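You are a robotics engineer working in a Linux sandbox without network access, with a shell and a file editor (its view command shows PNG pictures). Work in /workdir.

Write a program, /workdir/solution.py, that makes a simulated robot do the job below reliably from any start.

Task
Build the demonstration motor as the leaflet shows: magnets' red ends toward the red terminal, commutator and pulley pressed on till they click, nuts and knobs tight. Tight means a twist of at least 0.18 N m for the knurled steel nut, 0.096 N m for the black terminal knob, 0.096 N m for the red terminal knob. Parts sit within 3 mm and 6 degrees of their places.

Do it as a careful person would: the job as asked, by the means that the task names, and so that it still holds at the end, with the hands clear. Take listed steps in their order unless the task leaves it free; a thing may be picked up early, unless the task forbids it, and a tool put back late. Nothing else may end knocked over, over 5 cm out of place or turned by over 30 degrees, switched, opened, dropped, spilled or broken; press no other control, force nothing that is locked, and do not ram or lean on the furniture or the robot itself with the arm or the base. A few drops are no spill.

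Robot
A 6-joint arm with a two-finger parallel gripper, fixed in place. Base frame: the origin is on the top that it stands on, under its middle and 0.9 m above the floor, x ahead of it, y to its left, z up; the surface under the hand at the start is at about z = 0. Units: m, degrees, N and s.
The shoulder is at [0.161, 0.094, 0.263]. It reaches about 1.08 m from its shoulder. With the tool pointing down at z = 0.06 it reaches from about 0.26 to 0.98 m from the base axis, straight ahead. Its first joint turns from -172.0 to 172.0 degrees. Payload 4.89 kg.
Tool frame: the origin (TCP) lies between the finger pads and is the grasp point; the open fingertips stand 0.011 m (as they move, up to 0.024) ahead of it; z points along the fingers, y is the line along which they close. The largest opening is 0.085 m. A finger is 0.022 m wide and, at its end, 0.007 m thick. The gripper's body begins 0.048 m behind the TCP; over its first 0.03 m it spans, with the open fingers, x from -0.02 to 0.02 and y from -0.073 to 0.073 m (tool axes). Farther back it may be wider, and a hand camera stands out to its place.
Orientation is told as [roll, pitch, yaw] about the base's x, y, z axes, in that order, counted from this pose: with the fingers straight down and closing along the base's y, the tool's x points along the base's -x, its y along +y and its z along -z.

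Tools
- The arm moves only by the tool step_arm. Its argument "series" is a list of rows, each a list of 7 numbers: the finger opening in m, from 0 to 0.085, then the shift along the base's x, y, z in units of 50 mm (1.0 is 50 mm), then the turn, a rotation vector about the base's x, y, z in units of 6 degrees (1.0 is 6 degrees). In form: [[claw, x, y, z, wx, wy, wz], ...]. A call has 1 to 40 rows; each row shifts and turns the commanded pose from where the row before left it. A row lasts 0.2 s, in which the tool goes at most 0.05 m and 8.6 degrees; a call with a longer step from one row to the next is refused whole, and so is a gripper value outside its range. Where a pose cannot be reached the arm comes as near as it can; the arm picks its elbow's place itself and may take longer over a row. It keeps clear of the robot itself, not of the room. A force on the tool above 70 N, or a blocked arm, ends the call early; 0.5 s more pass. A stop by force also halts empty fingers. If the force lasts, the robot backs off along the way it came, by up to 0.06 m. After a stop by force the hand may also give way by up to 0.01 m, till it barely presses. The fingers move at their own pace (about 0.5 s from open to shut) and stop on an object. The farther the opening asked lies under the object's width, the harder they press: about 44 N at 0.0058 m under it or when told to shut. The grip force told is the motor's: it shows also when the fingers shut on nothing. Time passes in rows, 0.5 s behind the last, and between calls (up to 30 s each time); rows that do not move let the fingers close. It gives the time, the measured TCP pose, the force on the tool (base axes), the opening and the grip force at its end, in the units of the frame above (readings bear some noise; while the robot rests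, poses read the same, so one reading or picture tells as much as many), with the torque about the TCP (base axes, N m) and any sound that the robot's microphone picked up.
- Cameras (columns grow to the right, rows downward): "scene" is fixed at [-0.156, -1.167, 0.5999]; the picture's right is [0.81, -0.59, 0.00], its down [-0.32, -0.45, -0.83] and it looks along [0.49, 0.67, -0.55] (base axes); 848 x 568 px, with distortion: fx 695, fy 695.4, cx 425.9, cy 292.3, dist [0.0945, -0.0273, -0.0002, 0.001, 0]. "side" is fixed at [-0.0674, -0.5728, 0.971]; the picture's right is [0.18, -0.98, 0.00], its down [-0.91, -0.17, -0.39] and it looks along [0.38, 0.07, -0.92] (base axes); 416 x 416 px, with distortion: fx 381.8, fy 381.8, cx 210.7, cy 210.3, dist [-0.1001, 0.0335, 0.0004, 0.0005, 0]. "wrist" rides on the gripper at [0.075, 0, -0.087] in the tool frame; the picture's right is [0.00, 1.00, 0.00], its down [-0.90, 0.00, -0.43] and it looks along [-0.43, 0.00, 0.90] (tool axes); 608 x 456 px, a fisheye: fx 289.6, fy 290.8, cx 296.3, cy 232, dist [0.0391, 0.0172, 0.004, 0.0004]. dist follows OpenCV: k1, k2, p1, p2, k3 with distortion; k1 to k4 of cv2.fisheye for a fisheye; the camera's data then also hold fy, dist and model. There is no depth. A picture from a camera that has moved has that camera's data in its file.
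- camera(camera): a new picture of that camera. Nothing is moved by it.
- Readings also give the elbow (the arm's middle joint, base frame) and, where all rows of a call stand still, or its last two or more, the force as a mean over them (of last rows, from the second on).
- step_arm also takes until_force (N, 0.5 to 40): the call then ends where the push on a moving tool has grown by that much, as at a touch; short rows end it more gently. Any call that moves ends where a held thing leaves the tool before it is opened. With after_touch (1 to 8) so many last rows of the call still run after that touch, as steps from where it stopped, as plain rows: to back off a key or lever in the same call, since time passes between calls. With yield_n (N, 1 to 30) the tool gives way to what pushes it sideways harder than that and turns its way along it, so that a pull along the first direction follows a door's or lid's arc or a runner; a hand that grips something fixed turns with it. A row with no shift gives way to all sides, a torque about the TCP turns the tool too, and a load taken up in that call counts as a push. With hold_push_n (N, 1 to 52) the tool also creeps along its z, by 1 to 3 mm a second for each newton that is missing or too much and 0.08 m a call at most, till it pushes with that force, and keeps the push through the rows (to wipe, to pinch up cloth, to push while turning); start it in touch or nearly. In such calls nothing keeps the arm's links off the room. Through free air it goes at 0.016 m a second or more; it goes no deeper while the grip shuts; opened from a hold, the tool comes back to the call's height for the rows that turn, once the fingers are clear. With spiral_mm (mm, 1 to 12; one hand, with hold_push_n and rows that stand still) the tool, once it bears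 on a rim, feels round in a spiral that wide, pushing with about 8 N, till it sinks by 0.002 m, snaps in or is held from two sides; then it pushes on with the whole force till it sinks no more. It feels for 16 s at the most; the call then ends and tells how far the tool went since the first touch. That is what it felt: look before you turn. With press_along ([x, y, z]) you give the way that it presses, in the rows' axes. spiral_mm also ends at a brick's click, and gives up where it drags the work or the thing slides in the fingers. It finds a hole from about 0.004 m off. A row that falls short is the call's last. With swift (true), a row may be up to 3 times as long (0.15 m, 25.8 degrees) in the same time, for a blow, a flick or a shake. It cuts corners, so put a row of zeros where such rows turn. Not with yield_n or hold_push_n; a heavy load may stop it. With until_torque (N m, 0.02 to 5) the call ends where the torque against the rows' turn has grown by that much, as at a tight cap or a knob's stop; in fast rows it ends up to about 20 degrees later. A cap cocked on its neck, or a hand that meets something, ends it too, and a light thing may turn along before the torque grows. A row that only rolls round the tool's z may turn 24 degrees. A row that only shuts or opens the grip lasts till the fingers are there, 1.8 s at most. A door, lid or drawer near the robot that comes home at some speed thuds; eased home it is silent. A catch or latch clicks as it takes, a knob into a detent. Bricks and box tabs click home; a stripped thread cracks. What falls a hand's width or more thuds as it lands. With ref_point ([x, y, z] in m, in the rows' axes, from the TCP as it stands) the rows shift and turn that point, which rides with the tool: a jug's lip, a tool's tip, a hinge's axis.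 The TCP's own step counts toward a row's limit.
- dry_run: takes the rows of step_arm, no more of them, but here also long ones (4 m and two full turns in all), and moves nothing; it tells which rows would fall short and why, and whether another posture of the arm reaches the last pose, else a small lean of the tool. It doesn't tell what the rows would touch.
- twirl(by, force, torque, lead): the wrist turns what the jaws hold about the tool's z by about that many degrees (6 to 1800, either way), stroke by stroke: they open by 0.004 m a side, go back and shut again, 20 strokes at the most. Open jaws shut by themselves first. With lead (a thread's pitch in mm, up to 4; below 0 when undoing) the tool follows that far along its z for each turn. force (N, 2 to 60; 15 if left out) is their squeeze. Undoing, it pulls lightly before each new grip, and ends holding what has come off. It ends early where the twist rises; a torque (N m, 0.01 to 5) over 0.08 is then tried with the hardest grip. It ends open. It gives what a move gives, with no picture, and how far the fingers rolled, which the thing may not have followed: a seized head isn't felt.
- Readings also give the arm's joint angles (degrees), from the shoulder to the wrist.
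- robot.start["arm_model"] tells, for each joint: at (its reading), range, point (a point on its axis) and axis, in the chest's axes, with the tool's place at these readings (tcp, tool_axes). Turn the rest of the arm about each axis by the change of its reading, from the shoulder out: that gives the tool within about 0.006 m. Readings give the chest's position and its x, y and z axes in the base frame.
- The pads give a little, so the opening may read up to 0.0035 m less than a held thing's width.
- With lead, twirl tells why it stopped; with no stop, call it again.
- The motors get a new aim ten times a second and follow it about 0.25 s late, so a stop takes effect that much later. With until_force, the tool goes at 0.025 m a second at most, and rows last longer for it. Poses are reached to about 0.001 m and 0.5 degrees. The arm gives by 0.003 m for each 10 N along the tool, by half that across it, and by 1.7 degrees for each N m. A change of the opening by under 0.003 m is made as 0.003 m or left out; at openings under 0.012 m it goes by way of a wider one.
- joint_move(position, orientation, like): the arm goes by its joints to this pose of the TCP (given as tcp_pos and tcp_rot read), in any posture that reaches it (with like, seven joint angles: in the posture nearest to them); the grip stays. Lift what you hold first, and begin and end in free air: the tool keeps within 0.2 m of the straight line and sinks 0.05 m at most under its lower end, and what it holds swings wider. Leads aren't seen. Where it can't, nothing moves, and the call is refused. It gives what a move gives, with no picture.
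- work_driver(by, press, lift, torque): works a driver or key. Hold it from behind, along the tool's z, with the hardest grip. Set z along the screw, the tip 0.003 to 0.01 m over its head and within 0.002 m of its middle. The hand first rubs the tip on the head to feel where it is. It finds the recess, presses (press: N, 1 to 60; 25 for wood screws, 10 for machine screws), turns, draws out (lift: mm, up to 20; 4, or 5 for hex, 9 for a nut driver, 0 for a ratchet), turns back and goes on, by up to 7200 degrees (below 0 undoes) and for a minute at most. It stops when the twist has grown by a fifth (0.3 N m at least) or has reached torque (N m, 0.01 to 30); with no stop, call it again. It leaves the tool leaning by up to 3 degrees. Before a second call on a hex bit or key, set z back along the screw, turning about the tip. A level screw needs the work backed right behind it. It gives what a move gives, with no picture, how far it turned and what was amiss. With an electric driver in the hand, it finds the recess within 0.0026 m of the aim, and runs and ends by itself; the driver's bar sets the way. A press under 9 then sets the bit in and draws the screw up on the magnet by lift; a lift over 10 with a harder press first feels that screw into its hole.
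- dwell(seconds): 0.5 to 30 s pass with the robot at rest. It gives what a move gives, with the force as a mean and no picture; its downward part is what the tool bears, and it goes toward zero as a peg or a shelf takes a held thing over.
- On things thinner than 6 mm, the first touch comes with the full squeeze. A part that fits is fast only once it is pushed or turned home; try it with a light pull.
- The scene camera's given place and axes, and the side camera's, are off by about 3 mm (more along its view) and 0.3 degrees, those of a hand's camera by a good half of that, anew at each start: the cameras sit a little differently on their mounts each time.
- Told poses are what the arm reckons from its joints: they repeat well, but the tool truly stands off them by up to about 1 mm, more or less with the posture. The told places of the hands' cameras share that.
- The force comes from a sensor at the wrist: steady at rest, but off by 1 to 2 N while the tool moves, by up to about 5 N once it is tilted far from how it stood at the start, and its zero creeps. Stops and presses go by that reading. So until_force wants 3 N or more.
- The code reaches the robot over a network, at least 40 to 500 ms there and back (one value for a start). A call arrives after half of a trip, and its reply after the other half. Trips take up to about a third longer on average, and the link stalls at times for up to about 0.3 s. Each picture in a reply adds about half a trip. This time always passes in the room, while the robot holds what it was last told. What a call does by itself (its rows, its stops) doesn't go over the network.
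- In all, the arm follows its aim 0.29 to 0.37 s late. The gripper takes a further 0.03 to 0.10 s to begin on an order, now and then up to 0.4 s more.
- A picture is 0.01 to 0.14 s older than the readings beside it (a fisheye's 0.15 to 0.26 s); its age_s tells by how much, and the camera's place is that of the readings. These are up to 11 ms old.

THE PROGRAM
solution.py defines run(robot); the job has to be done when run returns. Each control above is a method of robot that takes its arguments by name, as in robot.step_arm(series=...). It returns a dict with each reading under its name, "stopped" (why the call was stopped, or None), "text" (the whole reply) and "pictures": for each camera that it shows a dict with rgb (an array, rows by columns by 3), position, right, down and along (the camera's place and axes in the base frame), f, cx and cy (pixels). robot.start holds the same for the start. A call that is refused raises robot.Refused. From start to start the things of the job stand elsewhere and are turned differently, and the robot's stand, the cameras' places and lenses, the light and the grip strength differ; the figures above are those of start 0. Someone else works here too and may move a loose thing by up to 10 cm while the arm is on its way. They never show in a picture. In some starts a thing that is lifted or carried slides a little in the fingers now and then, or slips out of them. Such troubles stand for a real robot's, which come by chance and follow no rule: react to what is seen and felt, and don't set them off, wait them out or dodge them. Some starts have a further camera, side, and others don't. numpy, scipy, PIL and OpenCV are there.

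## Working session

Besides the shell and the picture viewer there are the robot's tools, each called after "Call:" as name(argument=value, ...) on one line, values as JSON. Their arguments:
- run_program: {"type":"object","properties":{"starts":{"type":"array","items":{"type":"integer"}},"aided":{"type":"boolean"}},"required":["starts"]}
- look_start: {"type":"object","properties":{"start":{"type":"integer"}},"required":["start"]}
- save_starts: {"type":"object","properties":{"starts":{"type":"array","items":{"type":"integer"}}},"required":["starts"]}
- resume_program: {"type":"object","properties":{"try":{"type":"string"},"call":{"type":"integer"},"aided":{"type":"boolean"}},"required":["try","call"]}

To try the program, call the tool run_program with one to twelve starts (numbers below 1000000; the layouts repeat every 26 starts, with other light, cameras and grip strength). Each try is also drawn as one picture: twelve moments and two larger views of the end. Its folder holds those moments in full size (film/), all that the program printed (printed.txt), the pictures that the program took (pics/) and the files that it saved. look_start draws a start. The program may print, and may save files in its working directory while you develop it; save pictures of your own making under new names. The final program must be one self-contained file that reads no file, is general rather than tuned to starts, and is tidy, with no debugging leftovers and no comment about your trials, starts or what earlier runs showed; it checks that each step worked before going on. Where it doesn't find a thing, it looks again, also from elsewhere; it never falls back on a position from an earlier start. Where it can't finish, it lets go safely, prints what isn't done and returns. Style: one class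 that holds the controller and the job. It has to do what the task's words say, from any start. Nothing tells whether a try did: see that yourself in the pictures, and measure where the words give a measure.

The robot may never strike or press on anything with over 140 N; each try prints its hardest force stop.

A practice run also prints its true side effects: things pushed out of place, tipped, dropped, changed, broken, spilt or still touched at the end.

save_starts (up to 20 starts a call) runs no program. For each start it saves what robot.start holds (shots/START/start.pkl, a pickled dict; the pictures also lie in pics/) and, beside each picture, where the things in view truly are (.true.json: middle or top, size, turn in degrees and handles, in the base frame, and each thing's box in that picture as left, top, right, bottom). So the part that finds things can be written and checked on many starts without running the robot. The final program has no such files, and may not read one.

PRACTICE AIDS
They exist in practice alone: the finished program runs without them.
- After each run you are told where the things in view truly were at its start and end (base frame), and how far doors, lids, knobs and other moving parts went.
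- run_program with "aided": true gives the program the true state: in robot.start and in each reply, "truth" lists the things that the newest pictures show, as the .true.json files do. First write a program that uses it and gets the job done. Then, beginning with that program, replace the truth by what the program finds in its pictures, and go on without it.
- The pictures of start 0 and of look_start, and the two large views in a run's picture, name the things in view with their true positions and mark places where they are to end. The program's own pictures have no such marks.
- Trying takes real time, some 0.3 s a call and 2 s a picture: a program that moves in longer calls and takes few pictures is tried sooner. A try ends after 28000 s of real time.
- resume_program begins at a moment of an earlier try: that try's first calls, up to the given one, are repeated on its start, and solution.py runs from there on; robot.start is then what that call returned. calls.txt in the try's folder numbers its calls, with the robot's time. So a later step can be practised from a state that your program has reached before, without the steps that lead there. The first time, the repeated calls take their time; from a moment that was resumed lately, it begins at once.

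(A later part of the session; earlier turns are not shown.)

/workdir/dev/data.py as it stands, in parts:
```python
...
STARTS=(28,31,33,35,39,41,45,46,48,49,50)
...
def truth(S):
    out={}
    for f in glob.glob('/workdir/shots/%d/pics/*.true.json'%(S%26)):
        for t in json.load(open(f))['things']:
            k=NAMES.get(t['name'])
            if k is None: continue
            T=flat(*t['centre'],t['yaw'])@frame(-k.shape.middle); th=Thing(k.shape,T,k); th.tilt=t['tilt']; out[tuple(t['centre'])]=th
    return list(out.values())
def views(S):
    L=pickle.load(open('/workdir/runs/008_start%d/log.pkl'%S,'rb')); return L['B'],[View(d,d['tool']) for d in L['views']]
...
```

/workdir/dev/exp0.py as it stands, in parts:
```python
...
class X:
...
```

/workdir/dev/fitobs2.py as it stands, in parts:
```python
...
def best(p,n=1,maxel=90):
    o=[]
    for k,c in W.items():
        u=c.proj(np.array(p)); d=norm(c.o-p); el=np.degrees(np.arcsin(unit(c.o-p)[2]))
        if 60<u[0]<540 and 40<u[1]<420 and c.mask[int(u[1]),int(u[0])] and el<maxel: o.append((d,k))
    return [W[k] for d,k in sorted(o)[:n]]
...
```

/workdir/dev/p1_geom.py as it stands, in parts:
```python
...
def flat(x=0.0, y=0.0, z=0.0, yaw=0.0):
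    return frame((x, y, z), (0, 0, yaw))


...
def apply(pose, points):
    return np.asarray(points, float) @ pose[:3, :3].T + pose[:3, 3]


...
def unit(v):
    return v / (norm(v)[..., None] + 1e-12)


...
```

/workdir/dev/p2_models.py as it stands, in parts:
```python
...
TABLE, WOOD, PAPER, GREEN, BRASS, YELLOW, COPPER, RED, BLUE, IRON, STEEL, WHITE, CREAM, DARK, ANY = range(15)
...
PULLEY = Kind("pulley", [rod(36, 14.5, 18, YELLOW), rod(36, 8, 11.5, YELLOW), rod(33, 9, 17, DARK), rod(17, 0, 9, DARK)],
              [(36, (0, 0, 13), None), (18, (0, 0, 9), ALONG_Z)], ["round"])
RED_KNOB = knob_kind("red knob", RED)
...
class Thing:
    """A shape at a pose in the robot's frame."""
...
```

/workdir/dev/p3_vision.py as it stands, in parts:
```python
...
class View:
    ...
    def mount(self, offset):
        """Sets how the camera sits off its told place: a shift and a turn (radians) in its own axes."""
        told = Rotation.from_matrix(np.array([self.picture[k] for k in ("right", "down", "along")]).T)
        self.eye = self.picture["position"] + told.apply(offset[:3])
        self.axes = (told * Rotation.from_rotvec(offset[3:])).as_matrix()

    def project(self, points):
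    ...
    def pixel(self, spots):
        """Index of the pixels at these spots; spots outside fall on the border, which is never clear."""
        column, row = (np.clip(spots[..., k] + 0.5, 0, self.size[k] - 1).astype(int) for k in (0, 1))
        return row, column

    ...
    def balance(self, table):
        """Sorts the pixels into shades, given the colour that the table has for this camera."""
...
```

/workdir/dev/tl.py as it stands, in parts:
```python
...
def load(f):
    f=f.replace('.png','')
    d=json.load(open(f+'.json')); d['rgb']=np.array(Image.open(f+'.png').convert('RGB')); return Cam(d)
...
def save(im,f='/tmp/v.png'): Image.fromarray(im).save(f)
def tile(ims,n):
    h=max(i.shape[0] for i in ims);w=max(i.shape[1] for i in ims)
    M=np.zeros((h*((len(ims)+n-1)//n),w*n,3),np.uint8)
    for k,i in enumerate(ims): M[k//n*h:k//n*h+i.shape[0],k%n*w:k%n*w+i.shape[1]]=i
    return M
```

```bash
cd /workdir; cat dev/p4_arm.py
```

```text
# ---------------------------------------------------------------- the arm

def thinned(points, cell):
    return points[np.unique(np.floor(points / cell).astype(int), axis=0, return_index=True)[1]]


@lru_cache(maxsize=None)
def hand_probes(opening_mm):
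    """Points on the fingers and, fewer, on the rest of the hand."""
    shape = hand_shape(opening_mm)
    points = np.vstack([shape.edges["point"], shape.faces["point"]])
    fingers = points[:, 2] > -0.04
    return thinned(points[fingers], 4 * MM), thinned(points[~fingers], 11 * MM)


class Posture:
    """The arm with its elbow up, for one tool pose or many."""

    SHOULDER = np.array([0.06, 0.0, 0.263])
    UPPER, FORE, SIDE, LINK, TOOL = 0.425, 0.392, 0.134, 0.1, 0.242

    def __init__(self, tool):
        x, z = tool[..., :3, 0], tool[..., :3, 2]
        wrist = tool[..., :3, 3] - self.TOOL * z - self.SHOULDER
        radius = np.maximum(norm(wrist[..., :2]), self.SIDE)
        swing = np.arctan2(wrist[..., 1], wrist[..., 0]) - np.arcsin(self.SIDE / radius)
        ahead = np.stack([np.cos(swing), np.sin(swing), 0 * swing], -1)
        left = np.cross(UP, ahead)
        link = unit(np.cross(z, left))
        end = wrist - self.LINK * link - self.SIDE * left
        span = norm(end)
        cosine = (span ** 2 + self.UPPER ** 2 - self.FORE ** 2) / (2 * span * self.UPPER)
        lift = np.arctan2((end * ahead).sum(-1), end[..., 2]) - np.arccos(np.clip(cosine, -1, 1))
        elbow = self.UPPER * (np.sin(lift)[..., None] * ahead + np.cos(lift)[..., None] * UP)
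        self.swing = np.degrees(swing)
        self.roll = np.degrees(np.arctan2((np.cross(x, link) * z).sum(-1), -(x * link).sum(-1)))
        self.spare = self.UPPER + self.FORE - span
        self.possible = ((self.spare > 0.003) & (span > 0.17) & (np.abs(self.roll) < 170) & (radius > 0.2)
                         & (np.abs((z * left).sum(-1)) < 0.9))
        links = [end + k * left for k in (0, 0.07, self.SIDE)] + [end + k * (elbow - end) for k in (0.15, 0.3, 0.5)]
        self.links = np.stack(links + [wrist - self.LINK * link / 2], -2) + self.SHOULDER


# ---------------------------------------------------------------- free space

class Terrain:
    """The height of the things on the bench over a square round a point."""

    MARGINS = (1.5 * MM, 4 * MM, 8 * MM, 14 * MM)

    def __init__(self, things, centre, half=0.3, cell=MM):
        self.cell, self.corner, self.size = cell, np.asarray(centre[:2]) - half, int(2 * half / cell)
        self.heights = np.zeros((self.size, self.size), np.float32)
        self.grown = {}
        for thing in things:
            for corners, hull in zip(thing.shape.corners, thing.shape.hulls):
                self.add(apply(thing.pose, corners), hull @ inverse(thing.pose))

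    def add(self, corners, hull):
        cells = (corners[:, :2] - self.corner) / self.cell
        low, high = (np.clip(bound, 0, self.size).astype(int) for bound in (cells.min(0), cells.max(0) + 2))
        if (high <= low).any():
            return
        x, y = (self.corner[k] + self.cell * np.arange(low[k], high[k]) for k in (0, 1))
        top, bottom = np.full((len(x), len(y)), 1.0), np.full((len(x), len(y)), -1.0)
        for a, b, c, d in hull:
            level = -(a * x[:, None] + b * y + d - 0.4 * self.cell * np.hypot(a, b)) / (c if abs(c) > 1e-6 else 1e-6)
            top, bottom = (np.minimum(top, level), bottom) if c > -1e-6 else (top, np.maximum(bottom, level))
        patch = self.heights[low[0]:high[0], low[1]:high[1]]
        np.maximum(patch, np.where(top >= bottom, top, 0), out=patch, casting="unsafe")

    def under(self, points, margin=0.0):
        """The greatest height within margin of each point."""
        reach = int(round(margin / self.cell))
        if reach not in self.grown:
            disc = cv2.getStructuringElement(cv2.MORPH_ELLIPSE, (2 * reach + 1,) * 2)
            self.grown[reach] = cv2.dilate(self.heights, disc)
        cells = np.clip((points[..., :2] - self.corner) / self.cell + 0.5, 0, self.size - 1).astype(int)
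        return self.grown[reach][cells[..., 0], cells[..., 1]]

    def headroom(self, poses, points, margin):
        """For each pose, how far the lowest of the points that ride on it stays above the terrain."""
        placed = points @ poses[:, :3, :3].transpose(0, 2, 1) + poses[:, None, :3, 3]
        return (placed[..., 2] - self.under(placed, margin)).min(1)

    def room(self, tools, openings, best=3):
        """For each tool pose: 0 where the hand would touch something, up to best where it has ample room."""
        grade = np.zeros(len(tools), int)
        alive = np.arange(len(tools))
        for level in range(best):
            for which, above in enumerate((1.5 * MM, 3 * MM)):
                for opening in openings:
                    probes = hand_probes(round(opening / MM))[which]
                    alive = alive[self.headroom(tools[alive], probes, self.MARGINS[level + which]) > above]
            grade[alive] += 1
        return grade


def lean_of(tools):
    return np.degrees(np.arccos(np.clip(-tools[..., 2, 2], -1, 1)))


Grasps = namedtuple("Grasps", "tool width bite pinch")


@lru_cache(maxsize=None)
def grasps_of(kind):
    """Ways to hold a part, as tool poses in its own frame; bite is how far the tips pass the pinch point."""
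    rows = []
    for number, (width, point, line) in enumerate(kind.pinches):
        lines = [line, -line] if line is not None else [flat(yaw=a)[:3, 0] for a in range(0, 360, 10)]
        for y in lines:
            for pitch in np.arange(0, 360, 7.5):
                z = frame(turn=y * pitch)[:3, :3] @ (ALONG_X if abs(y[2]) > 0.5 else -UP)
                for bite in (3 * MM, 5 * MM, 7 * MM, 11 * MM):
                    tool = np.eye(4)
                    tool[:3] = np.c_[np.cross(y, z), y, z, point + z * (bite - tip_reach(width))]
                    rows.append((tool, width, bite, number))
    return Grasps(*map(np.array, zip(*rows)))
```

```bash
cd /workdir; for f in lib.py data.py label.py tl.py mosaic.py survey0.py exp0.py e1.py e2.py mke.sh gmm.py; do echo "=== $f"; cat dev/$f; done
```

```text
=== lib.py
import sys,time,pickle,os
for _f in ('hdr','p1_geom','p2_models','p3_vision','p4_arm'):
    if os.path.exists('/workdir/dev/%s.py'%_f): exec(compile(open('/workdir/dev/%s.py'%_f).read(),_f+'.py','exec'))
from tl import save,tile,plane,Cam,load
=== data.py
from lib import *
import json,glob
np.set_printoptions(precision=2,suppress=True,linewidth=200)
STARTS=(28,31,33,35,39,41,45,46,48,49,50)
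NAMES={'bearing cup':CUP,'wound rotor':ROTOR,'pole shoe':SHOE,'bar magnet':MAGNET,'brush holder':BRUSH,'bridge pillar':PILLAR,'bearing bridge':BRIDGE,'flanged bush':BUSH,'copper commutator':COMMUTATOR,'knurled steel nut':NUT,'black terminal knob':BLACK_KNOB,'red terminal knob':RED_KNOB}
def truth(S):
    out={}
    for f in glob.glob('/workdir/shots/%d/pics/*.true.json'%(S%26)):
        for t in json.load(open(f))['things']:
            k=NAMES.get(t['name'])
            if k is None: continue
            T=flat(*t['centre'],t['yaw'])@frame(-k.shape.middle); th=Thing(k.shape,T,k); th.tilt=t['tilt']; out[tuple(t['centre'])]=th
    return list(out.values())
def views(S):
    L=pickle.load(open('/workdir/runs/008_start%d/log.pkl'%S,'rb')); return L['B'],[View(d,d['tool']) for d in L['views']]
def draw(things,v,size=None,pad=10,gam=.75):
    uv=[v.project(apply(t.pose,t.shape.edges['point'][t.shape.drawn_edges(apply(inverse(t.pose),v.eye))])) for t in things]; a=np.vstack(uv)
    if size: lo,hi=a.min(0)-pad,a.max(0)+pad; z=size/max(hi-lo); lo=(lo+hi)/2-size/z/2; dim=(size,size)
    else: lo=np.zeros(2); z=1.5; dim=tuple(int(k) for k in v.size*z)
    im=cv2.warpAffine((255*(v.picture['rgb']/255.)**gam).astype(np.uint8),np.array([[z,0,-lo[0]*z],[0,z,-lo[1]*z]]),dim,flags=cv2.INTER_CUBIC)
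    for p in (a-lo)*z:
        if abs(p).max()<3000: cv2.circle(im,tuple(int(q*16) for q in p),10,(255,0,255),-1,cv2.LINE_AA,4)
    return im
=== label.py
from data import *
R={}; samples={p:[] for p in range(ANY)}
for S in STARTS:
    B,V=views(S); mount=np.zeros(6); base=Thing(BASE,B); t0=time.time()
    sg=[Sighting(base,v) for v in V if v.sees(apply(B,[[0,0,.02],[.06,0,.02],[-.06,0,.02]])).sum()>=2]
    base.pose=fit_edges(sg,B,(10,10,0,0,0,5),(10,8,6,4)); base.pose=fit_edges(sg,base.pose,(5,5,0,0,0,2),(4,3,2,2,1.5),mount=mount)
    for v in V: v.mount(mount)
    B=base.pose
    P=apply(B,[[x,y,0] for x in np.arange(-.3,.4,.01) for y in np.arange(-.28,.2,.01) if y<-.13 or x>.31 or (abs(x)<.11 and y>.09)])
    cols=np.vstack([v.smooth[v.pixel(v.project(P))][v.sees(P)] for v in V]); f=tones(cols); m=np.median(f,0); table=np.median(cols[(norm(f[:,1:]-m[1:])<.02)&(f[:,0]>m[0])],0)
    for v in V: v.balance(table)
    th=truth(S); dev=[]
    for t in th:
        if t.tilt>3: continue
        vs=sorted([v for v in V if v.sees(t.middle)],key=lambda v:norm(v.eye-t.middle))[:4]; oth=[o for o in th if o is not t]+[base]
        sg=[Sighting(t,v,oth) for v in vs]
        if not sg: continue
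        p=fit_edges(sg,t.pose,(3,3,0,0,0,0 if t.kind.round else 3),(4,3,2,1.5)); dev.append((p-t.pose)[:2,3]*1000); t.pose=p
        for s in sg:
            v=s.view; eye=apply(inverse(p),v.eye); sh=t.shape.shown_faces(eye); seen,sp=s.open_to_view(apply(p,t.shape.faces['point'][sh])); sh=sh[seen]
            if not len(sh): continue
            e=v.project(apply(p,t.shape.edges['point'][t.shape.drawn_edges(eye)])); far=norm(sp[:,None]-e).min(1)>1.6
            w=(unit(eye-t.shape.faces['point'][sh])*t.shape.faces['area'][sh]).sum(1); keep=far&(np.random.rand(len(w))<w/w.max())
            f=tones(v.balanced[v.pixel(sp)])
            for pa in set(t.shape.faces['paint'][sh]): samples[pa].append(f[keep&(t.shape.faces['paint'][sh]==pa)])
    def add(pa,P,n=1500):
        for v in V:
            ok=v.sees(P)&(norm(P-v.eye)<.4); b=v.blockers(th+[base]*(pa!=GREEN),P.mean(0),1)
            ok[ok]=~b.hides(P[ok],v.eye); f=tones(v.balanced[v.pixel(v.project(P[ok]))]); samples[pa].append(f[np.random.permutation(len(f))[:n//10]])
    add(TABLE,P); add(GREEN,apply(B,BASE.faces['point'][(BASE.faces['paint']==GREEN)&(BASE.faces['area'][:,2]>=0)][::9]))
    add(WOOD,apply(B,[[s*x,y,.009] for s in (1,-1) for x in np.arange(.19,.235,.005) for y in np.arange(-.06,.09,.005)]))
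    add(PAPER,apply(B@flat(0,.208)@frame(turn=(-29,0,0)),[[x,0,z] for x in np.arange(-.2,.2,.003) for z in (.003,.004)]))
    dev=np.array(dev); print(S,'mount',mount[:3]*1000,np.degrees(mount[3:]),'table',table,'dev',np.median(dev,0),np.abs(dev-np.median(dev,0)).max(0),'%.1fs'%(time.time()-t0))
    R[S]=dict(B=B,mount=mount,table=table)
pickle.dump(R,open('cal.pkl','wb')); pickle.dump({k:np.vstack(v) for k,v in samples.items() if v},open('samples.pkl','wb'))
=== tl.py
import numpy as np, cv2, json, glob
from PIL import Image
class Cam:
    def __init__(s,d):
        s.d=d; s.rgb=d['rgb']; s.o=np.array(d['position'],float)
        R=np.array([d['right'],d['down'],d['along']],float).T
        u,_,v=np.linalg.svd(R); s.R=u@v
        s.f=np.array([d['f'],d.get('fy',d['f'])]); s.c=np.array([d['cx'],d['cy']]); s.k=np.array(d.get('dist',[0]*5),float); s.fish=d.get('model')=='fisheye'
    def proj(s,P):
        q=(np.asarray(P,float)-s.o)@s.R
        if s.fish:
            r=np.hypot(q[...,0],q[...,1])+1e-12; t=np.arctan2(r,q[...,2]); t2=t*t
            g=t*(1+t2*(s.k[0]+t2*(s.k[1]+t2*(s.k[2]+t2*s.k[3]))))/r
            return q[...,:2]*g[...,None]*s.f+s.c
        x,y=q[...,0]/q[...,2],q[...,1]/q[...,2]; r2=x*x+y*y; k1,k2,p1,p2,k3=s.k
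        g=1+r2*(k1+r2*(k2+r2*k3))
        return np.stack([x*g+2*p1*x*y+p2*(r2+2*x*x),y*g+p1*(r2+2*y*y)+2*p2*x*y],-1)*s.f+s.c
    def ray(s,uv):
        uv=np.asarray(uv,float).reshape(-1,1,2); K=np.array([[s.f[0],0,s.c[0]],[0,s.f[1],s.c[1]],[0,0,1]])
        n=(cv2.fisheye.undistortPoints(uv,K,s.k) if s.fish else cv2.undistortPoints(uv,K,s.k)).reshape(-1,2)
        d=np.c_[n,np.ones(len(n))]@s.R.T
        return d/np.linalg.norm(d,axis=1)[:,None]
    def hit(s,uv,z):
        d=s.ray(uv); return s.o+d*((z-s.o[2])/d[:,2])[:,None]
def load(f):
    f=f.replace('.png','')
    d=json.load(open(f+'.json')); d['rgb']=np.array(Image.open(f+'.png').convert('RGB')); return Cam(d)
def tri(obs):
    A=np.zeros((3,3));b=np.zeros(3)
    for c,uv in obs:
        d=c.ray(uv)[0]; M=np.eye(3)-np.outer(d,d); A+=M; b+=M@c.o
    return np.linalg.solve(A,b)
def plane(c,o,ex,ey,ur,vr,res,grid=0.01):
    """picture of a plane; u to the right, v upward"""
    u=np.arange(ur[0],ur[1],res); v=np.arange(vr[1],vr[0],-res)
    P=np.array(o)+u[None,:,None]*np.array(ex)+v[:,None,None]*np.array(ey)
    m=c.proj(P).astype(np.float32)
    im=cv2.remap(c.rgb,m[...,0],m[...,1],cv2.INTER_CUBIC)
    if grid:
        ov=im.copy()
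        for g in np.arange(np.ceil(ur[0]/grid),ur[1]/grid):
            x=int(round((g*grid-ur[0])/res)); cv2.line(ov,(x,0),(x,len(v)),(0,255,255),1); cv2.putText(im,'%d'%round(g*grid*1000),(x+1,10),0,0.35,(255,0,255),1); cv2.putText(ov,'%d'%round(g*grid*1000),(x+1,10),0,0.35,(255,0,255),1)
        for g in np.arange(np.ceil(vr[0]/grid),vr[1]/grid):
            y=int(round((vr[1]-g*grid)/res)); cv2.line(ov,(0,y),(len(u),y),(0,255,255),1); cv2.putText(im,'%d'%round(g*grid*1000),(1,y-1),0,0.35,(255,0,255),1); cv2.putText(ov,'%d'%round(g*grid*1000),(1,y-1),0,0.35,(255,0,255),1)
        im=cv2.addWeighted(im,0.75,ov,0.25,0)
    return im
def save(im,f='/tmp/v.png'): Image.fromarray(im).save(f)
def tile(ims,n):
    h=max(i.shape[0] for i in ims);w=max(i.shape[1] for i in ims)
    M=np.zeros((h*((len(ims)+n-1)//n),w*n,3),np.uint8)
    for k,i in enumerate(ims): M[k//n*h:k//n*h+i.shape[0],k%n*w:k%n*w+i.shape[1]]=i
    return M
=== mosaic.py
import pickle,sys
exec(open('/workdir/dev/hdr.py').read()+open('/workdir/dev/p1_geom.py').read())
from tl import *
def mosaic(S,res=0.002,z=0.0):
    L=pickle.load(open('/workdir/runs/008_start%d/log.pkl'%S,'rb')); B=L['B']
    u=np.arange(-0.62,0.55,res); v=np.arange(0.45,-0.42,-res)
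    P=apply(B,np.stack([*np.meshgrid(u,v),np.full((len(v),len(u)),z)],-1))
    out=np.zeros(P.shape,np.uint8); best=np.zeros(P.shape[:2])
    for d in L['views']:
        c=Cam(d); m=c.proj(P).astype(np.float32); s=-unit(P-c.o)[...,2]
        s*= (m[...,1]<275)&(m[...,1]>0)&(np.hypot(m[...,0]-296,m[...,1]-232)<295)
        im=cv2.remap(c.rgb,m[...,0],m[...,1],1); k=s>best; out[k]=im[k]; best[k]=s[k]
    o=apply(inverse(B),[0.06,0,0]); cv2.circle(out,(int((o[0]+.62)/res),int((.45-o[1])/res)),5,(255,0,255),-1)
    cv2.putText(out,'%d rob %.2f %.2f'%(S,o[0],o[1]),(5,15),0,0.5,(255,0,255),1)
    return out
if __name__=='__main__': save(tile([mosaic(int(s)) for s in sys.argv[1:]],3))
=== survey0.py
def findbase(pics):
    g=np.arange(-1.1,1.1,0.004); P=np.stack(np.meshgrid(g,g)+[np.full((len(g),len(g)),0.02)],-1) if isinstance(np.meshgrid(g,g),list) else np.stack(list(np.meshgrid(g,g))+[np.full((len(g),len(g)),0.02)],-1)
    G=[];Rd=[]
    for d in pics.values():
        c=Cam(d); im=cv2.GaussianBlur(c.rgb.astype(np.float32),(0,0),1)+4
        ok=unit(P-c.o)@c.R[:,2]>0.6; m=np.where(ok[...,None],c.proj(P),-9).astype(np.float32)
        G.append(cv2.remap(((im[...,1]>1.2*im[...,0])&(im[...,1]>1.03*im[...,2])).astype(np.float32),m[...,0],m[...,1],1))
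        Rd.append(cv2.remap((im[...,0]>1.7*np.maximum(im[...,1],im[...,2])).astype(np.float32)*(im[...,2]>0.7*im[...,1]),m[...,0],m[...,1],1))
    G=np.sum(G,0);Rd=np.sum(Rd,0); best=(-1e9,)
    for yaw in range(0,180,3):
        k=np.mgrid[-45:46,-45:46][::-1].transpose(1,2,0)*0.004@flat(yaw=yaw)[:2,:2]; e=np.max(np.abs(k)-[.115,.068],-1)
        S=cv2.filter2D(G,-1,np.where(e<0,1,np.where(e<0.03,-0.7,0)).astype(np.float32)); _,v,_,l=cv2.minMaxLoc(S)
        if v>best[0]: best=(v,g[l[0]],g[l[1]],yaw)
    Ts=[flat(best[1],best[2],0,best[3]+a) for a in (0,180)]
    def red(T):
        i=((apply(T,[.076,-.054,0])[:2]+1.1)/0.004).astype(int); return Rd[i[1]-3:i[1]+4,i[0]-3:i[0]+4].sum()
    print('base',best,[red(T) for T in Ts]); return max(Ts,key=red)
DOWN=np.diag([-1.,1,-1,1])
def run(robot):
    B=findbase(robot.start['pictures']); log=dict(B=B,views=[],am=robot.start['arm_model'])
    st={'r':robot.start}
    def cur():
        T=np.eye(4); T[:3,:3]=Rotation.from_euler('xyz',st['r']['tcp_rot'],degrees=True).as_matrix(); T[:3,3]=st['r']['tcp_pos']; return T@DOWN
    def go(*Ts):
        a=cur(); rows=[]
        for T in Ts:
            d=T[:3,3]-a[:3,3]; rv=turn_between(a,T); n=int(max(1,np.ceil(norm(d)/0.045),np.ceil(norm(rv)/8))); rows+=[[0.085,*(d/n/.05),*(rv/n/6)]]*n; a=T
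        rows+=[[0.085,0,0,0,0,0,0]]
        for i in range(0,len(rows),40):
            st['r']=r=robot.step_arm(series=rows[i:i+40])
            if 'short' in r['text'] or r['stopped']: print([l for l in r['text'].split('\n') if 'short' in l],r['stopped'])
    def at(x,y,z,yaw):
        T=B@flat(x,y,z,90+yaw)@DOWN
        while True:
            v=T[:2,3]-[.06,0]; r=norm(v); j1=np.degrees(np.arctan2(v[1],v[0])-np.arcsin(.134/r))
            if r>0.88: T[:2,3]-=v/r*0.005
            elif r<0.33: T[:2,3]+=v/r*0.005
            elif j1<-105: T[:2,3]+=np.array([-v[1],v[0]])/r*0.005
            else: return T
    a=cur(); a[2,3]=0.36; t=at(0,-0.06,0.36,0)
    go(a,t)
    for x,y,z,yaw in [(0,-.06,.26,0),(0,.03,.17,0),(0,0,.17,-80),(0,0,.17,70),(-.12,-.13,.19,0),(.08,-.15,.19,0),(.26,-.15,.19,0),(.33,-.02,.19,-30),(.28,.11,.19,-30),(.13,.10,.19,0),(-.05,.11,.19,0),(-.2,.02,.19,0),(-.24,.13,.19,0)]:
        go(at(x,y,z,yaw)); d=dict(robot.camera(camera='wrist')['pictures']['wrist']); d['tool']=cur(); log['views'].append(d)
    import pickle; pickle.dump(log,open('log.pkl','wb'))
=== exp0.py
import pickle
B0=flat(.28115,-.52465,0,-90.19)
def T0(k,*p): return Thing(k.shape,flat(*p),k)
PARTS=dict(cup=T0(CUP,.4185,-.5746,0),shoe1=T0(SHOE,.4508,-.4691,0,133.1),shoe2=T0(SHOE,.2673,-.2727,.009,-56),mag1=T0(MAGNET,.3433,-.3657,.009,118.5),mag2=T0(MAGNET,.4373,-.2610,.009,-151),
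 rotor=T0(ROTOR,.4301,-.6240,0),comm=T0(COMMUTATOR,.3761,-.2343,0),br1=T0(BRUSH,.3241,-.6989,.009,90),br2=T0(BRUSH,.3783,-.6989,.009,90),p1=T0(PILLAR,.4313,-.7041,.009),p2=T0(PILLAR,.4312,-.7702,.009),
 bridge=T0(BRIDGE,.3160,-.7747,.018,-90.16),bush=T0(BUSH,.1041,-.5835,0),nut1=T0(NUT,.2884,-.8758,0),nut2=T0(NUT,.3624,-.885,0),pulley=T0(PULLEY,.0376,-.370,0),black=T0(BLACK_KNOB,.378,-.6238,0),red=T0(RED_KNOB,.49,-.79,0))
FURN=[Thing(BASE,B0),Thing(LEAFLET,B0@flat(0,.208)),Thing(LEAFLET,B0@flat(-.615,.21)),Thing(BOARDS[0],B0@flat(-.2117,.0343)),Thing(BOARDS[1],B0@flat(.2117,.035)),Thing(BOARDS[2],B0@flat(-.383,.029))]
P=PLATE*MM
GOALS=dict(cup=flat(0,0,P),shoe1=flat(.029,0,P),shoe2=flat(-.029,0,P,180),mag1=flat(.074,0,P+.018),mag2=flat(-.074,0,P+.018),rotor=flat(0,0,P+.004),comm=flat(0,0,P+.0515),
 br1=flat(*BRUSH_PLACES[0]*MM,P,50),br2=flat(*BRUSH_PLACES[1]*MM,P,230),p1=flat(0,.052,P),p2=flat(0,-.052,P),bridge=flat(0,0,P+.078),bush=flat(0,0,P+.079),nut1=flat(0,.052,P+.086),nut2=flat(0,-.052,P+.086),pulley=flat(0,0,P+.110),red=flat(.096,-.048,P+.008),black=flat(-.096,-.048,P+.008))
class X:
    def __init__(s,robot,done=()):
        s.robot=robot; s.r=robot.start; s.cmd=s.meas(); s.w=min(.085,s.r['width']) if s.r['grasp_force']<5 else 0; s.pics={}
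        for n in done: PARTS[n].pose=B0@GOALS[n]
    def meas(s):
        T=np.eye(4); T[:3,:3]=Rotation.from_euler('xyz',s.r['tcp_rot'],degrees=True).as_matrix(); T[:3,3]=s.r['tcp_pos']; return T@HAND_DOWN
    def say(s,tag,ref=None):
        r=s.r; m=s.meas(); known=('time','tcp_','force','torque','width','grasp_f','joint','elbow','chest','mean force')
        extra=[l for l in r['text'].split('\n') if not l.startswith(known)]
        p='' if ref is None else 'part %s'%(apply(inverse(B0),(m@inverse(ref))[:3,3])*1000).round(1)
        print(tag,'t%.0f'%r['time'],p,'F',r.get('mean force',r['force']),'w',r['width'],r['grasp_force'],*[e.replace('the force on the tool changed by as much as was asked; the commanded pose now lies on the row\'s line, as far along as the tool got','touch') for e in extra])
    def rows(s,Ts,step=.045,turn=8):
        a=s.cmd; rows=[]
        for T in Ts:
            d=T[:3,3]-a[:3,3]; rv=turn_between(a,T); n=int(max(1,np.ceil(norm(d)/step),np.ceil(norm(rv)/turn))); rows+=[[s.w,*(d/n/.05),*(rv/n/6)]]*n; a=T
        s.cmd=a; return rows
    def still(s,n=1): return [[s.w,0,0,0,0,0,0]]*n
    def send(s,rows,**k):
        for i in range(0,len(rows),40):
            s.r=s.robot.step_arm(series=rows[i:i+40],**k)
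            if s.r['stopped']: break
        s.aim=s.cmd; s.cmd=s.meas()
    def go(s,*Ts,step=.045,**k): s.send(s.rows(Ts,step),**k)
    def travel(s,T,h=0.22,step=.045):
        a=s.cmd.copy(); a[2,3]=max(h,a[2,3]); b=T.copy(); b[2,3]=max(h,b[2,3]); pa,pb=Posture(a),Posture(b)
        dy=(pb.swing-pa.swing)-(pb.roll-pa.roll); mids=[]
        for k in (1/3,2/3): m=turned(a,(0,0,dy*k),a[:3,3]); m[:3,3]=a[:3,3]+(b-a)[:3,3]*k; mids.append(m)
        s.send(s.rows([a],step)+s.rows([*mids,b,T]))
    def grip(s,w): s.w=w; s.send(s.still())
    def pic(s,n,cam='wrist'):
        s.pics[n]=dict(s.robot.camera(camera=cam)['pictures'][cam],tool=s.meas(),width=s.r['width']); pickle.dump(s.pics,open('pics.pkl','wb'))
    def plan(s,n):
        t=PARTS[n]; k=t.kind; g=grasps_of(k); oth=FURN+[v for m,v in PARTS.items() if m!=n]
        i=np.flatnonzero((g.tool[:,2,2]<-.999)&(g.pinch==0)); w=g.width[i[0]]; tools=t.pose@g.tool[i]
        ra=Terrain(oth,t.middle).room(tools,(w,w+.012))*Posture(tools).possible
        if not ra.any():
            i=np.flatnonzero((g.tool[:,2,2]<-.9)&(g.pinch==0)); tools=t.pose@g.tool[i]; ra=Terrain(oth,t.middle).room(tools,(w,w+.012))*Posture(tools).possible
        ter=Terrain(oth,B0[:3,3]); goals=np.array([B0@GOALS[n]@flat(yaw=a) for a in (range(0,360,10) if k.round else (0,180) if k is BRIDGE else (0,))]); best=(-1e9,); memo={}
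        for j,a,T in zip(i,ra,tools):
            if not a: continue
            pl=goals@g.tool[j]; rb=ter.room(pl,(w,w+.006))*Posture(pl).possible
            sc=np.where(rb>0,a+rb+g.bite[j]*300-lean_of(T)*.1-abs(Posture(T).roll-Posture(pl).roll)*.002-abs(Posture(pl).roll-Posture(pl).swing)*.001,-1e8); m=sc.argmax()
            if sc[m]>best[0]: best=(sc[m],T,pl[m],g.tool[j],w,(a,rb[m],g.bite[j],round(lean_of(T))))
        print('==',n,[float(v) for v in best[5]]); return best[1:5]
    def fetch(s,n,above):
        T,G,s.ref,s.wd=s.plan(n); s.G=G
        for k in range(3):
            s.w=s.wd+.012; s.travel(shifted(T,UP*(0.04)),h=.22 if k==0 else 0); s.pic(n+'_pre'); s.go(T,step=.02); s.grip(0); s.ref=inverse(PARTS[n].pose)@s.meas(); s.ref[:3,3]-=s.ref[:3,1]*(s.ref[:2,3]@s.ref[:2,1])*(s.ref[2,2]<-.99)
            s.G=G@inverse(T)@PARTS[n].pose@s.ref
            s.travel(shifted(s.G,UP*above),step=.02)
            if not s.r['stopped']: break
            s.say('LOST')
        s.pic(n+'_hand'); s.say('hover',s.ref)
    def down(s,below=.004,force=5,**k):
        s.go(shifted(s.G,-UP*below),step=.005,until_force=force,**k); s.say('down',s.ref)
    def gap(s): return (s.meas()-s.G)[2,3]
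    def spiral(s,push=10,mm=4): s.send(s.still(3),hold_push_n=push,spiral_mm=mm,press_along=[0,0,-1]); s.say('spiral',s.ref)
    def leave(s,n,up=.06):
        s.grip(s.wd+.008); s.go(shifted(s.cmd,UP*up),step=.02); s.pic(n+'_done'); PARTS[n].pose=B0@GOALS[n]
=== e1.py
def run(robot):
    x=X(robot)
    for n,above in (('cup',.015),('shoe1',.015),('shoe2',.015),('mag1',.015),('mag2',.015),('rotor',.025)):
        x.fetch(n,above)
        if n=='shoe1': x.G=shifted(x.G,(0,.0025,0)); x.go(shifted(x.G,UP*.01))
        x.down(.008)
        if x.gap()>.003: x.spiral()
        x.leave(n)
    x.pic('scene','scene')
=== e2.py
def run(robot):
    x=X(robot,['cup']); x.ref=inverse(B0@flat(.0267,.0001,.0297))@x.meas(); G=B0@flat(0,0,0)@x.ref
    for a,b in [(26.7,0),(27.5,0),(28.3,0),(29,0),(30,0),(31,0),(32,0),(29,1.5),(29,3),(29,-1.5),(29,-3)]:
        x.go(shifted(x.cmd,UP*.012),B0@flat(a*MM,b*MM,.035)@x.ref,step=.01); t0=np.array(x.r['torque'])
        x.go(shifted(x.cmd,-UP*.02),step=.005,until_force=5); x.send(x.rows([shifted(x.cmd,-UP*.003)])+x.still(2))
        print(a,b,(apply(inverse(B0),(x.meas()@inverse(x.ref))[:3,3])*1000).round(1),x.r['mean force'],(x.r['torque']-t0).round(2))
    x.go(shifted(x.cmd,UP*.02))
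=== mke.sh
cd /workdir/dev; cat hdr.py p1_geom.py p2_models.py p4_arm.py exp0.py $1 > ../solution.py
=== gmm.py
from data import *
S=pickle.load(open('samples.pkl','rb')); N='TABLE, WOOD, PAPER, GREEN, BRASS, YELLOW, COPPER, RED, BLUE, IRON, STEEL, WHITE, CREAM, DARK'.split(', ')
ims=[]
for p,f in S.items():
    im=np.full((300,600,3),255,np.uint8); f=f[np.random.permutation(len(f))[:3000]]
    col=np.clip(np.exp(np.c_[f[:,1],0*f[:,0],f[:,2]]+(f[:,0]-(f[:,1]+f[:,2])/3)[:,None])-10,0,255)
    for o in (0,300): cv2.line(im,(o,0),(o,300),(0,0,0))
    cv2.drawMarker(im,(int((.107+.7)*130),int((.7+.175)*130)),(255,0,255))
    for q,c in zip(f,col):
        cv2.circle(im,(int((q[1]+.7)*130),int((.7-q[2])*130)),1,[int(k*.8) for k in c],-1); cv2.circle(im,(300+int((q[1]-q[2]+1)*100),int((5.7-q[0])*90)),1,[int(k*.8) for k in c],-1)
    cv2.putText(im,'%s %d'%(N[p],len(S[p])),(5,15),0,.5,(0,0,0)); ims.append(im)
save(tile(ims,3))
```

View /workdir/start0/pics/000_scene.png

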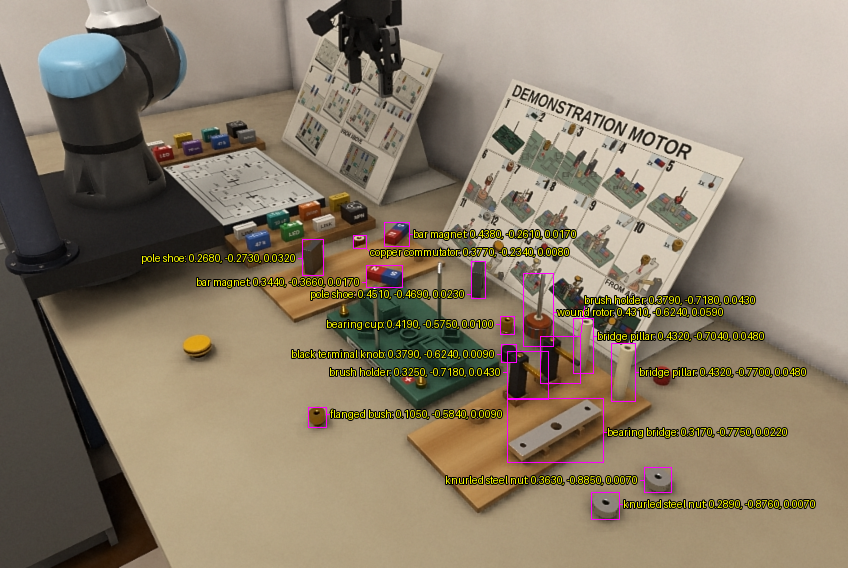

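View /workdir/start0/pics/000_wrist.png

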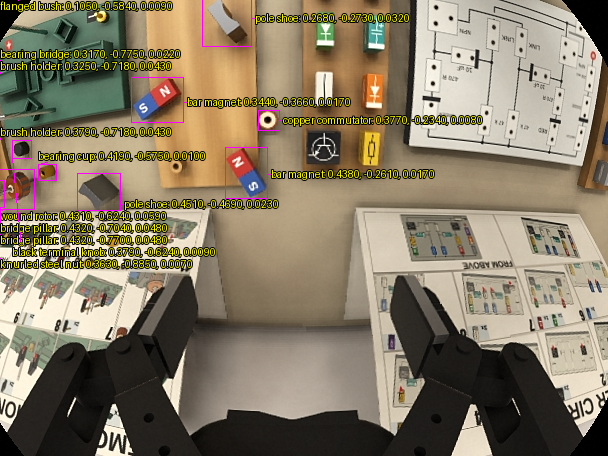

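```bash
cd /workdir/dev; cat > yel.py <<'EOF'
from data import *
R=pickle.load(open('cal.pkl','rb'))
ims=[]
for S in STARTS:
    B,V=views(S); c=R[S]; B=c['B']
    for v in V: v.mount(c['mount']); v.balance(c['table'])
    u=np.arange(-.42,.45,.002); w=np.arange(.36,-.33,-.002)
    P=apply(B,np.stack([*np.meshgrid(u,w),np.full((len(w),len(u)),.015)],-1))
    out=np.zeros(P.shape,np.uint8); best=np.zeros(P.shape[:2])
    for v in V:
        m=v.project(P); s=-unit(P-v.eye)[...,2]*(v.clear[v.pixel(m)]>0); k=s>best
        out[k]=np.clip(v.balanced[v.pixel(m)][k],0,255); best[k]=s[k]
    cv2.putText(out,str(S),(5,15),0,.5,(255,0,255)); ims.append(out)
save(tile(ims,4))
EOF
python yel.py
```

```text
(no output)
```

View /tmp/v.png

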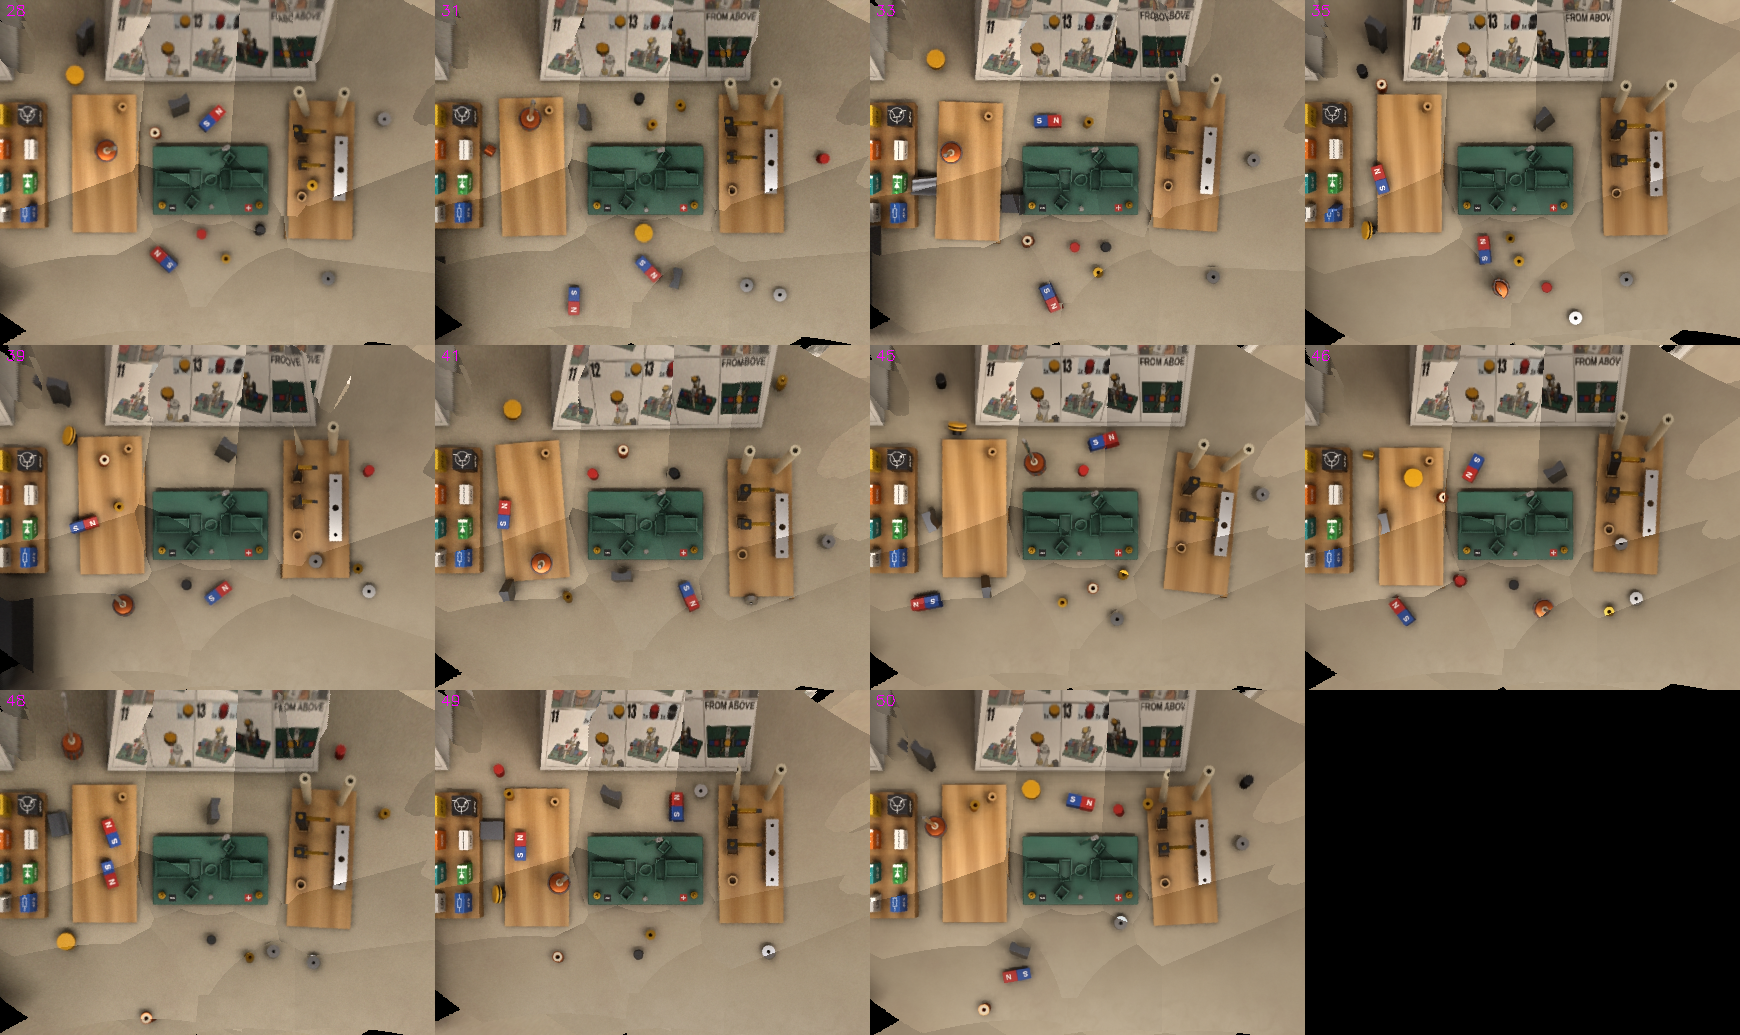

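```bash
cd /workdir/dev; python - <<'EOF'
import re
s=open('label.py').read()
s=s.replace("th=truth(S); dev=[]","""th=truth(S); dev=[]
    PU={28:(75,75,0),31:(209,233,0),33:(66,59,0),41:(77,64,0),46:(108,133,.009),48:(66,251,0),50:(161,99,0)}
    RK={28:(201,233),31:(388,158),33:(204,246),35:(241,287),39:(368,125),41:(158,129),45:(213,125),49:(63,80),50:(249,120)}
    if S in PU: p=PU[S]; t=Thing(PULLEY.shape,B@flat(-.42+.002*p[0],.36-.002*p[1],p[2]),PULLEY); t.tilt=0; th.append(t)
    if S in RK: p=RK[S]; t=Thing(RED_KNOB.shape,B@flat(-.42+.002*p[0],.36-.002*p[1],0),RED_KNOB); t.tilt=0; th.append(t)""")
open('label.py','w').write(s)
EOF
python label.py
cat > fitpaint.py <<'EOF'
from data import *
S=pickle.load(open('samples.pkl','rb')); N='TABLE, WOOD, PAPER, GREEN, BRASS, YELLOW, COPPER, RED, BLUE, IRON, STEEL, WHITE, CREAM, DARK'.split(', ')
rng=np.random.default_rng(0)
def em(X,K):
    best=None
    for tr in range(6):
        mu=X[rng.choice(len(X),K)]; sd=np.tile(X.std(0),(K,1)); pi=np.ones(K)/K
        for it in range(80):
            d=(((X[:,None]-mu)/sd)**2).sum(-1); p=pi/15.75/sd.prod(1)*(1+d/10)**-6.5; tot=p.sum(1)+.002; r=p/tot[:,None]; u=13/(10+d)*r
            pi=r.sum(0)/r.sum(); mu=(u.T@X)/u.sum(0)[:,None]; sd=np.sqrt((u[...,None]*(X[:,None]-mu)**2).sum(0)/r.sum(0)[:,None]+np.array([.1,.016,.02])**2)
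        ll=np.log(tot).mean()
        if best is None or ll>best[0]: best=(ll,pi,mu,sd)
    return best
out='PAINTS = {\n'
for p,f in S.items():
    f=f[rng.permutation(len(f))[:6000]]; K={TABLE:2,PAPER:1,WHITE:2,CREAM:2,DARK:2,YELLOW:2,WOOD:2,GREEN:2,BLUE:2}.get(p,3)
    ll,pi,mu,sd=em(f,K); o=np.argsort(-pi)
    rows=['(%.2f, %.2f, %.2f, %.2f, %.2f, %.3f, %.3f)'%(pi[k],*mu[k],*sd[k]) for k in o]
    out+='    %s: ['%N[p]+(', '.join(rows[:2]))+(',\n'+' '*(7+len(N[p]))+rows[2] if K>2 else '')+'],\n'
out+='}\n'; print(out); open('paints.txt','w').write(out)
EOF
python fitpaint.py
```

```text
28 mount [-0.16  0.97 -3.35] [-0.07 -0.08  0.03] table [159.26 141.36 116.48] dev [ 0.63 -0.18] [1.63 0.93] 2.9s
31 mount [-0.56  0.67 -1.77] [-0.12  0.15  0.12] table [136.51 120.07  94.17] dev [-0.51 -1.31] [0.75 2.68] 2.9s
33 mount [ 1.24  0.32 -3.07] [-0.02 -0.   -0.14] table [163.17 147.49 128.05] dev [-0.62  0.15] [1.37 1.4 ] 2.8s
35 mount [ 0.89 -2.09 -1.53] [-0.35  0.02 -0.14] table [149.84 132.88 109.46] dev [-1.03  0.19] [1.76 0.95] 3.1s
39 mount [ 0.28 -0.35 -0.96] [-0.24 -0.03  0.18] table [162.19 149.35 132.68] dev [ 0.33 -0.61] [0.61 1.17] 2.8s
41 mount [-0.39 -1.14 -0.15] [-0.41  0.01  0.1 ] table [164.34 149.67 124.73] dev [-0.6  -0.11] [0.72 2.94] 2.8s
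45 mount [ 0.93 -0.4  -2.21] [-0.14  0.07 -0.18] table [155.3  132.28 106.59] dev [-0.35  1.02] [1.49 1.04] 2.8s
46 mount [0.5  1.17 3.05] [ 0.05  0.01 -0.3 ] table [168.06 143.42 115.25] dev [-0.41  0.55] [0.97 0.61] 3.0s
48 mount [ 1.16 -2.64 -2.16] [-0.56 -0.11  0.16] table [141.11 130.46 105.28] dev [-0.53 -0.84] [0.62 1.46] 2.9s
49 mount [-0.11 -0.4  -1.91] [-0.16  0.12  0.02] table [173.56 152.12 119.77] dev [0.63 0.74] [1.57 0.98] 2.8s
50 mount [ 1.43  0.46 -5.94] [-0.05 -0.19 -0.05] table [187.04 162.3  133.61] dev [-0.66  0.07] [0.6  3.06] 3.3s
PAINTS = {
    TABLE: [(0.90, 5.01, 0.11, -0.18, 0.16, 0.020, 0.025), (0.10, 4.67, 0.12, -0.20, 0.19, 0.022, 0.026)],
    WOOD: [(0.51, 4.87, 0.28, -0.42, 0.19, 0.023, 0.041), (0.49, 4.56, 0.31, -0.48, 0.23, 0.027, 0.038)],
    PAPER: [(1.00, 4.98, 0.08, -0.10, 0.21, 0.018, 0.023)],
    GREEN: [(0.89, 4.14, -0.34, -0.18, 0.30, 0.056, 0.032), (0.11, 4.41, -0.16, -0.16, 0.27, 0.109, 0.046)],
    BRASS: [(0.73, 4.24, 0.34, -1.12, 0.20, 0.029, 0.146), (0.16, 3.77, 0.53, -1.32, 0.18, 0.088, 0.189),
            (0.11, 5.24, 0.14, -0.79, 0.17, 0.073, 0.245)],
    YELLOW: [(0.82, 4.60, 0.35, -1.42, 0.15, 0.021, 0.129), (0.18, 4.95, 0.28, -0.89, 0.12, 0.026, 0.077)],
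    COPPER: [(0.54, 4.10, 0.76, -0.70, 0.25, 0.045, 0.067), (0.25, 4.15, 0.59, -0.51, 0.47, 0.101, 0.103),
             (0.21, 4.12, 0.35, -0.22, 0.28, 0.115, 0.093)],
    RED: [(0.45, 4.32, 1.13, -0.12, 0.18, 0.099, 0.044), (0.37, 4.88, 0.57, -0.06, 0.28, 0.254, 0.028),
          (0.17, 3.65, 1.04, -0.25, 0.19, 0.179, 0.095)],
    BLUE: [(0.81, 4.40, -0.26, 0.50, 0.34, 0.099, 0.081), (0.19, 5.10, -0.02, 0.14, 0.24, 0.035, 0.066)],
    IRON: [(0.59, 3.84, 0.10, -0.15, 0.25, 0.032, 0.040), (0.32, 4.44, 0.04, -0.00, 0.26, 0.025, 0.030),
           (0.08, 3.85, 0.27, -0.36, 0.17, 0.041, 0.078)],
    STEEL: [(0.75, 5.06, 0.06, -0.04, 0.19, 0.020, 0.023), (0.16, 5.48, 0.03, -0.02, 0.15, 0.021, 0.025),
            (0.09, 4.46, 0.21, -0.29, 0.18, 0.092, 0.122)],
    WHITE: [(0.66, 5.32, 0.10, -0.17, 0.14, 0.023, 0.026), (0.34, 5.04, 0.13, -0.19, 0.19, 0.026, 0.024)],
    CREAM: [(0.82, 4.84, 0.14, -0.25, 0.19, 0.024, 0.032), (0.18, 4.53, 0.18, -0.30, 0.19, 0.027, 0.037)],
    DARK: [(0.77, 3.49, 0.19, -0.20, 0.29, 0.066, 0.099), (0.23, 3.88, 0.06, -0.04, 0.33, 0.031, 0.039)],
}
```

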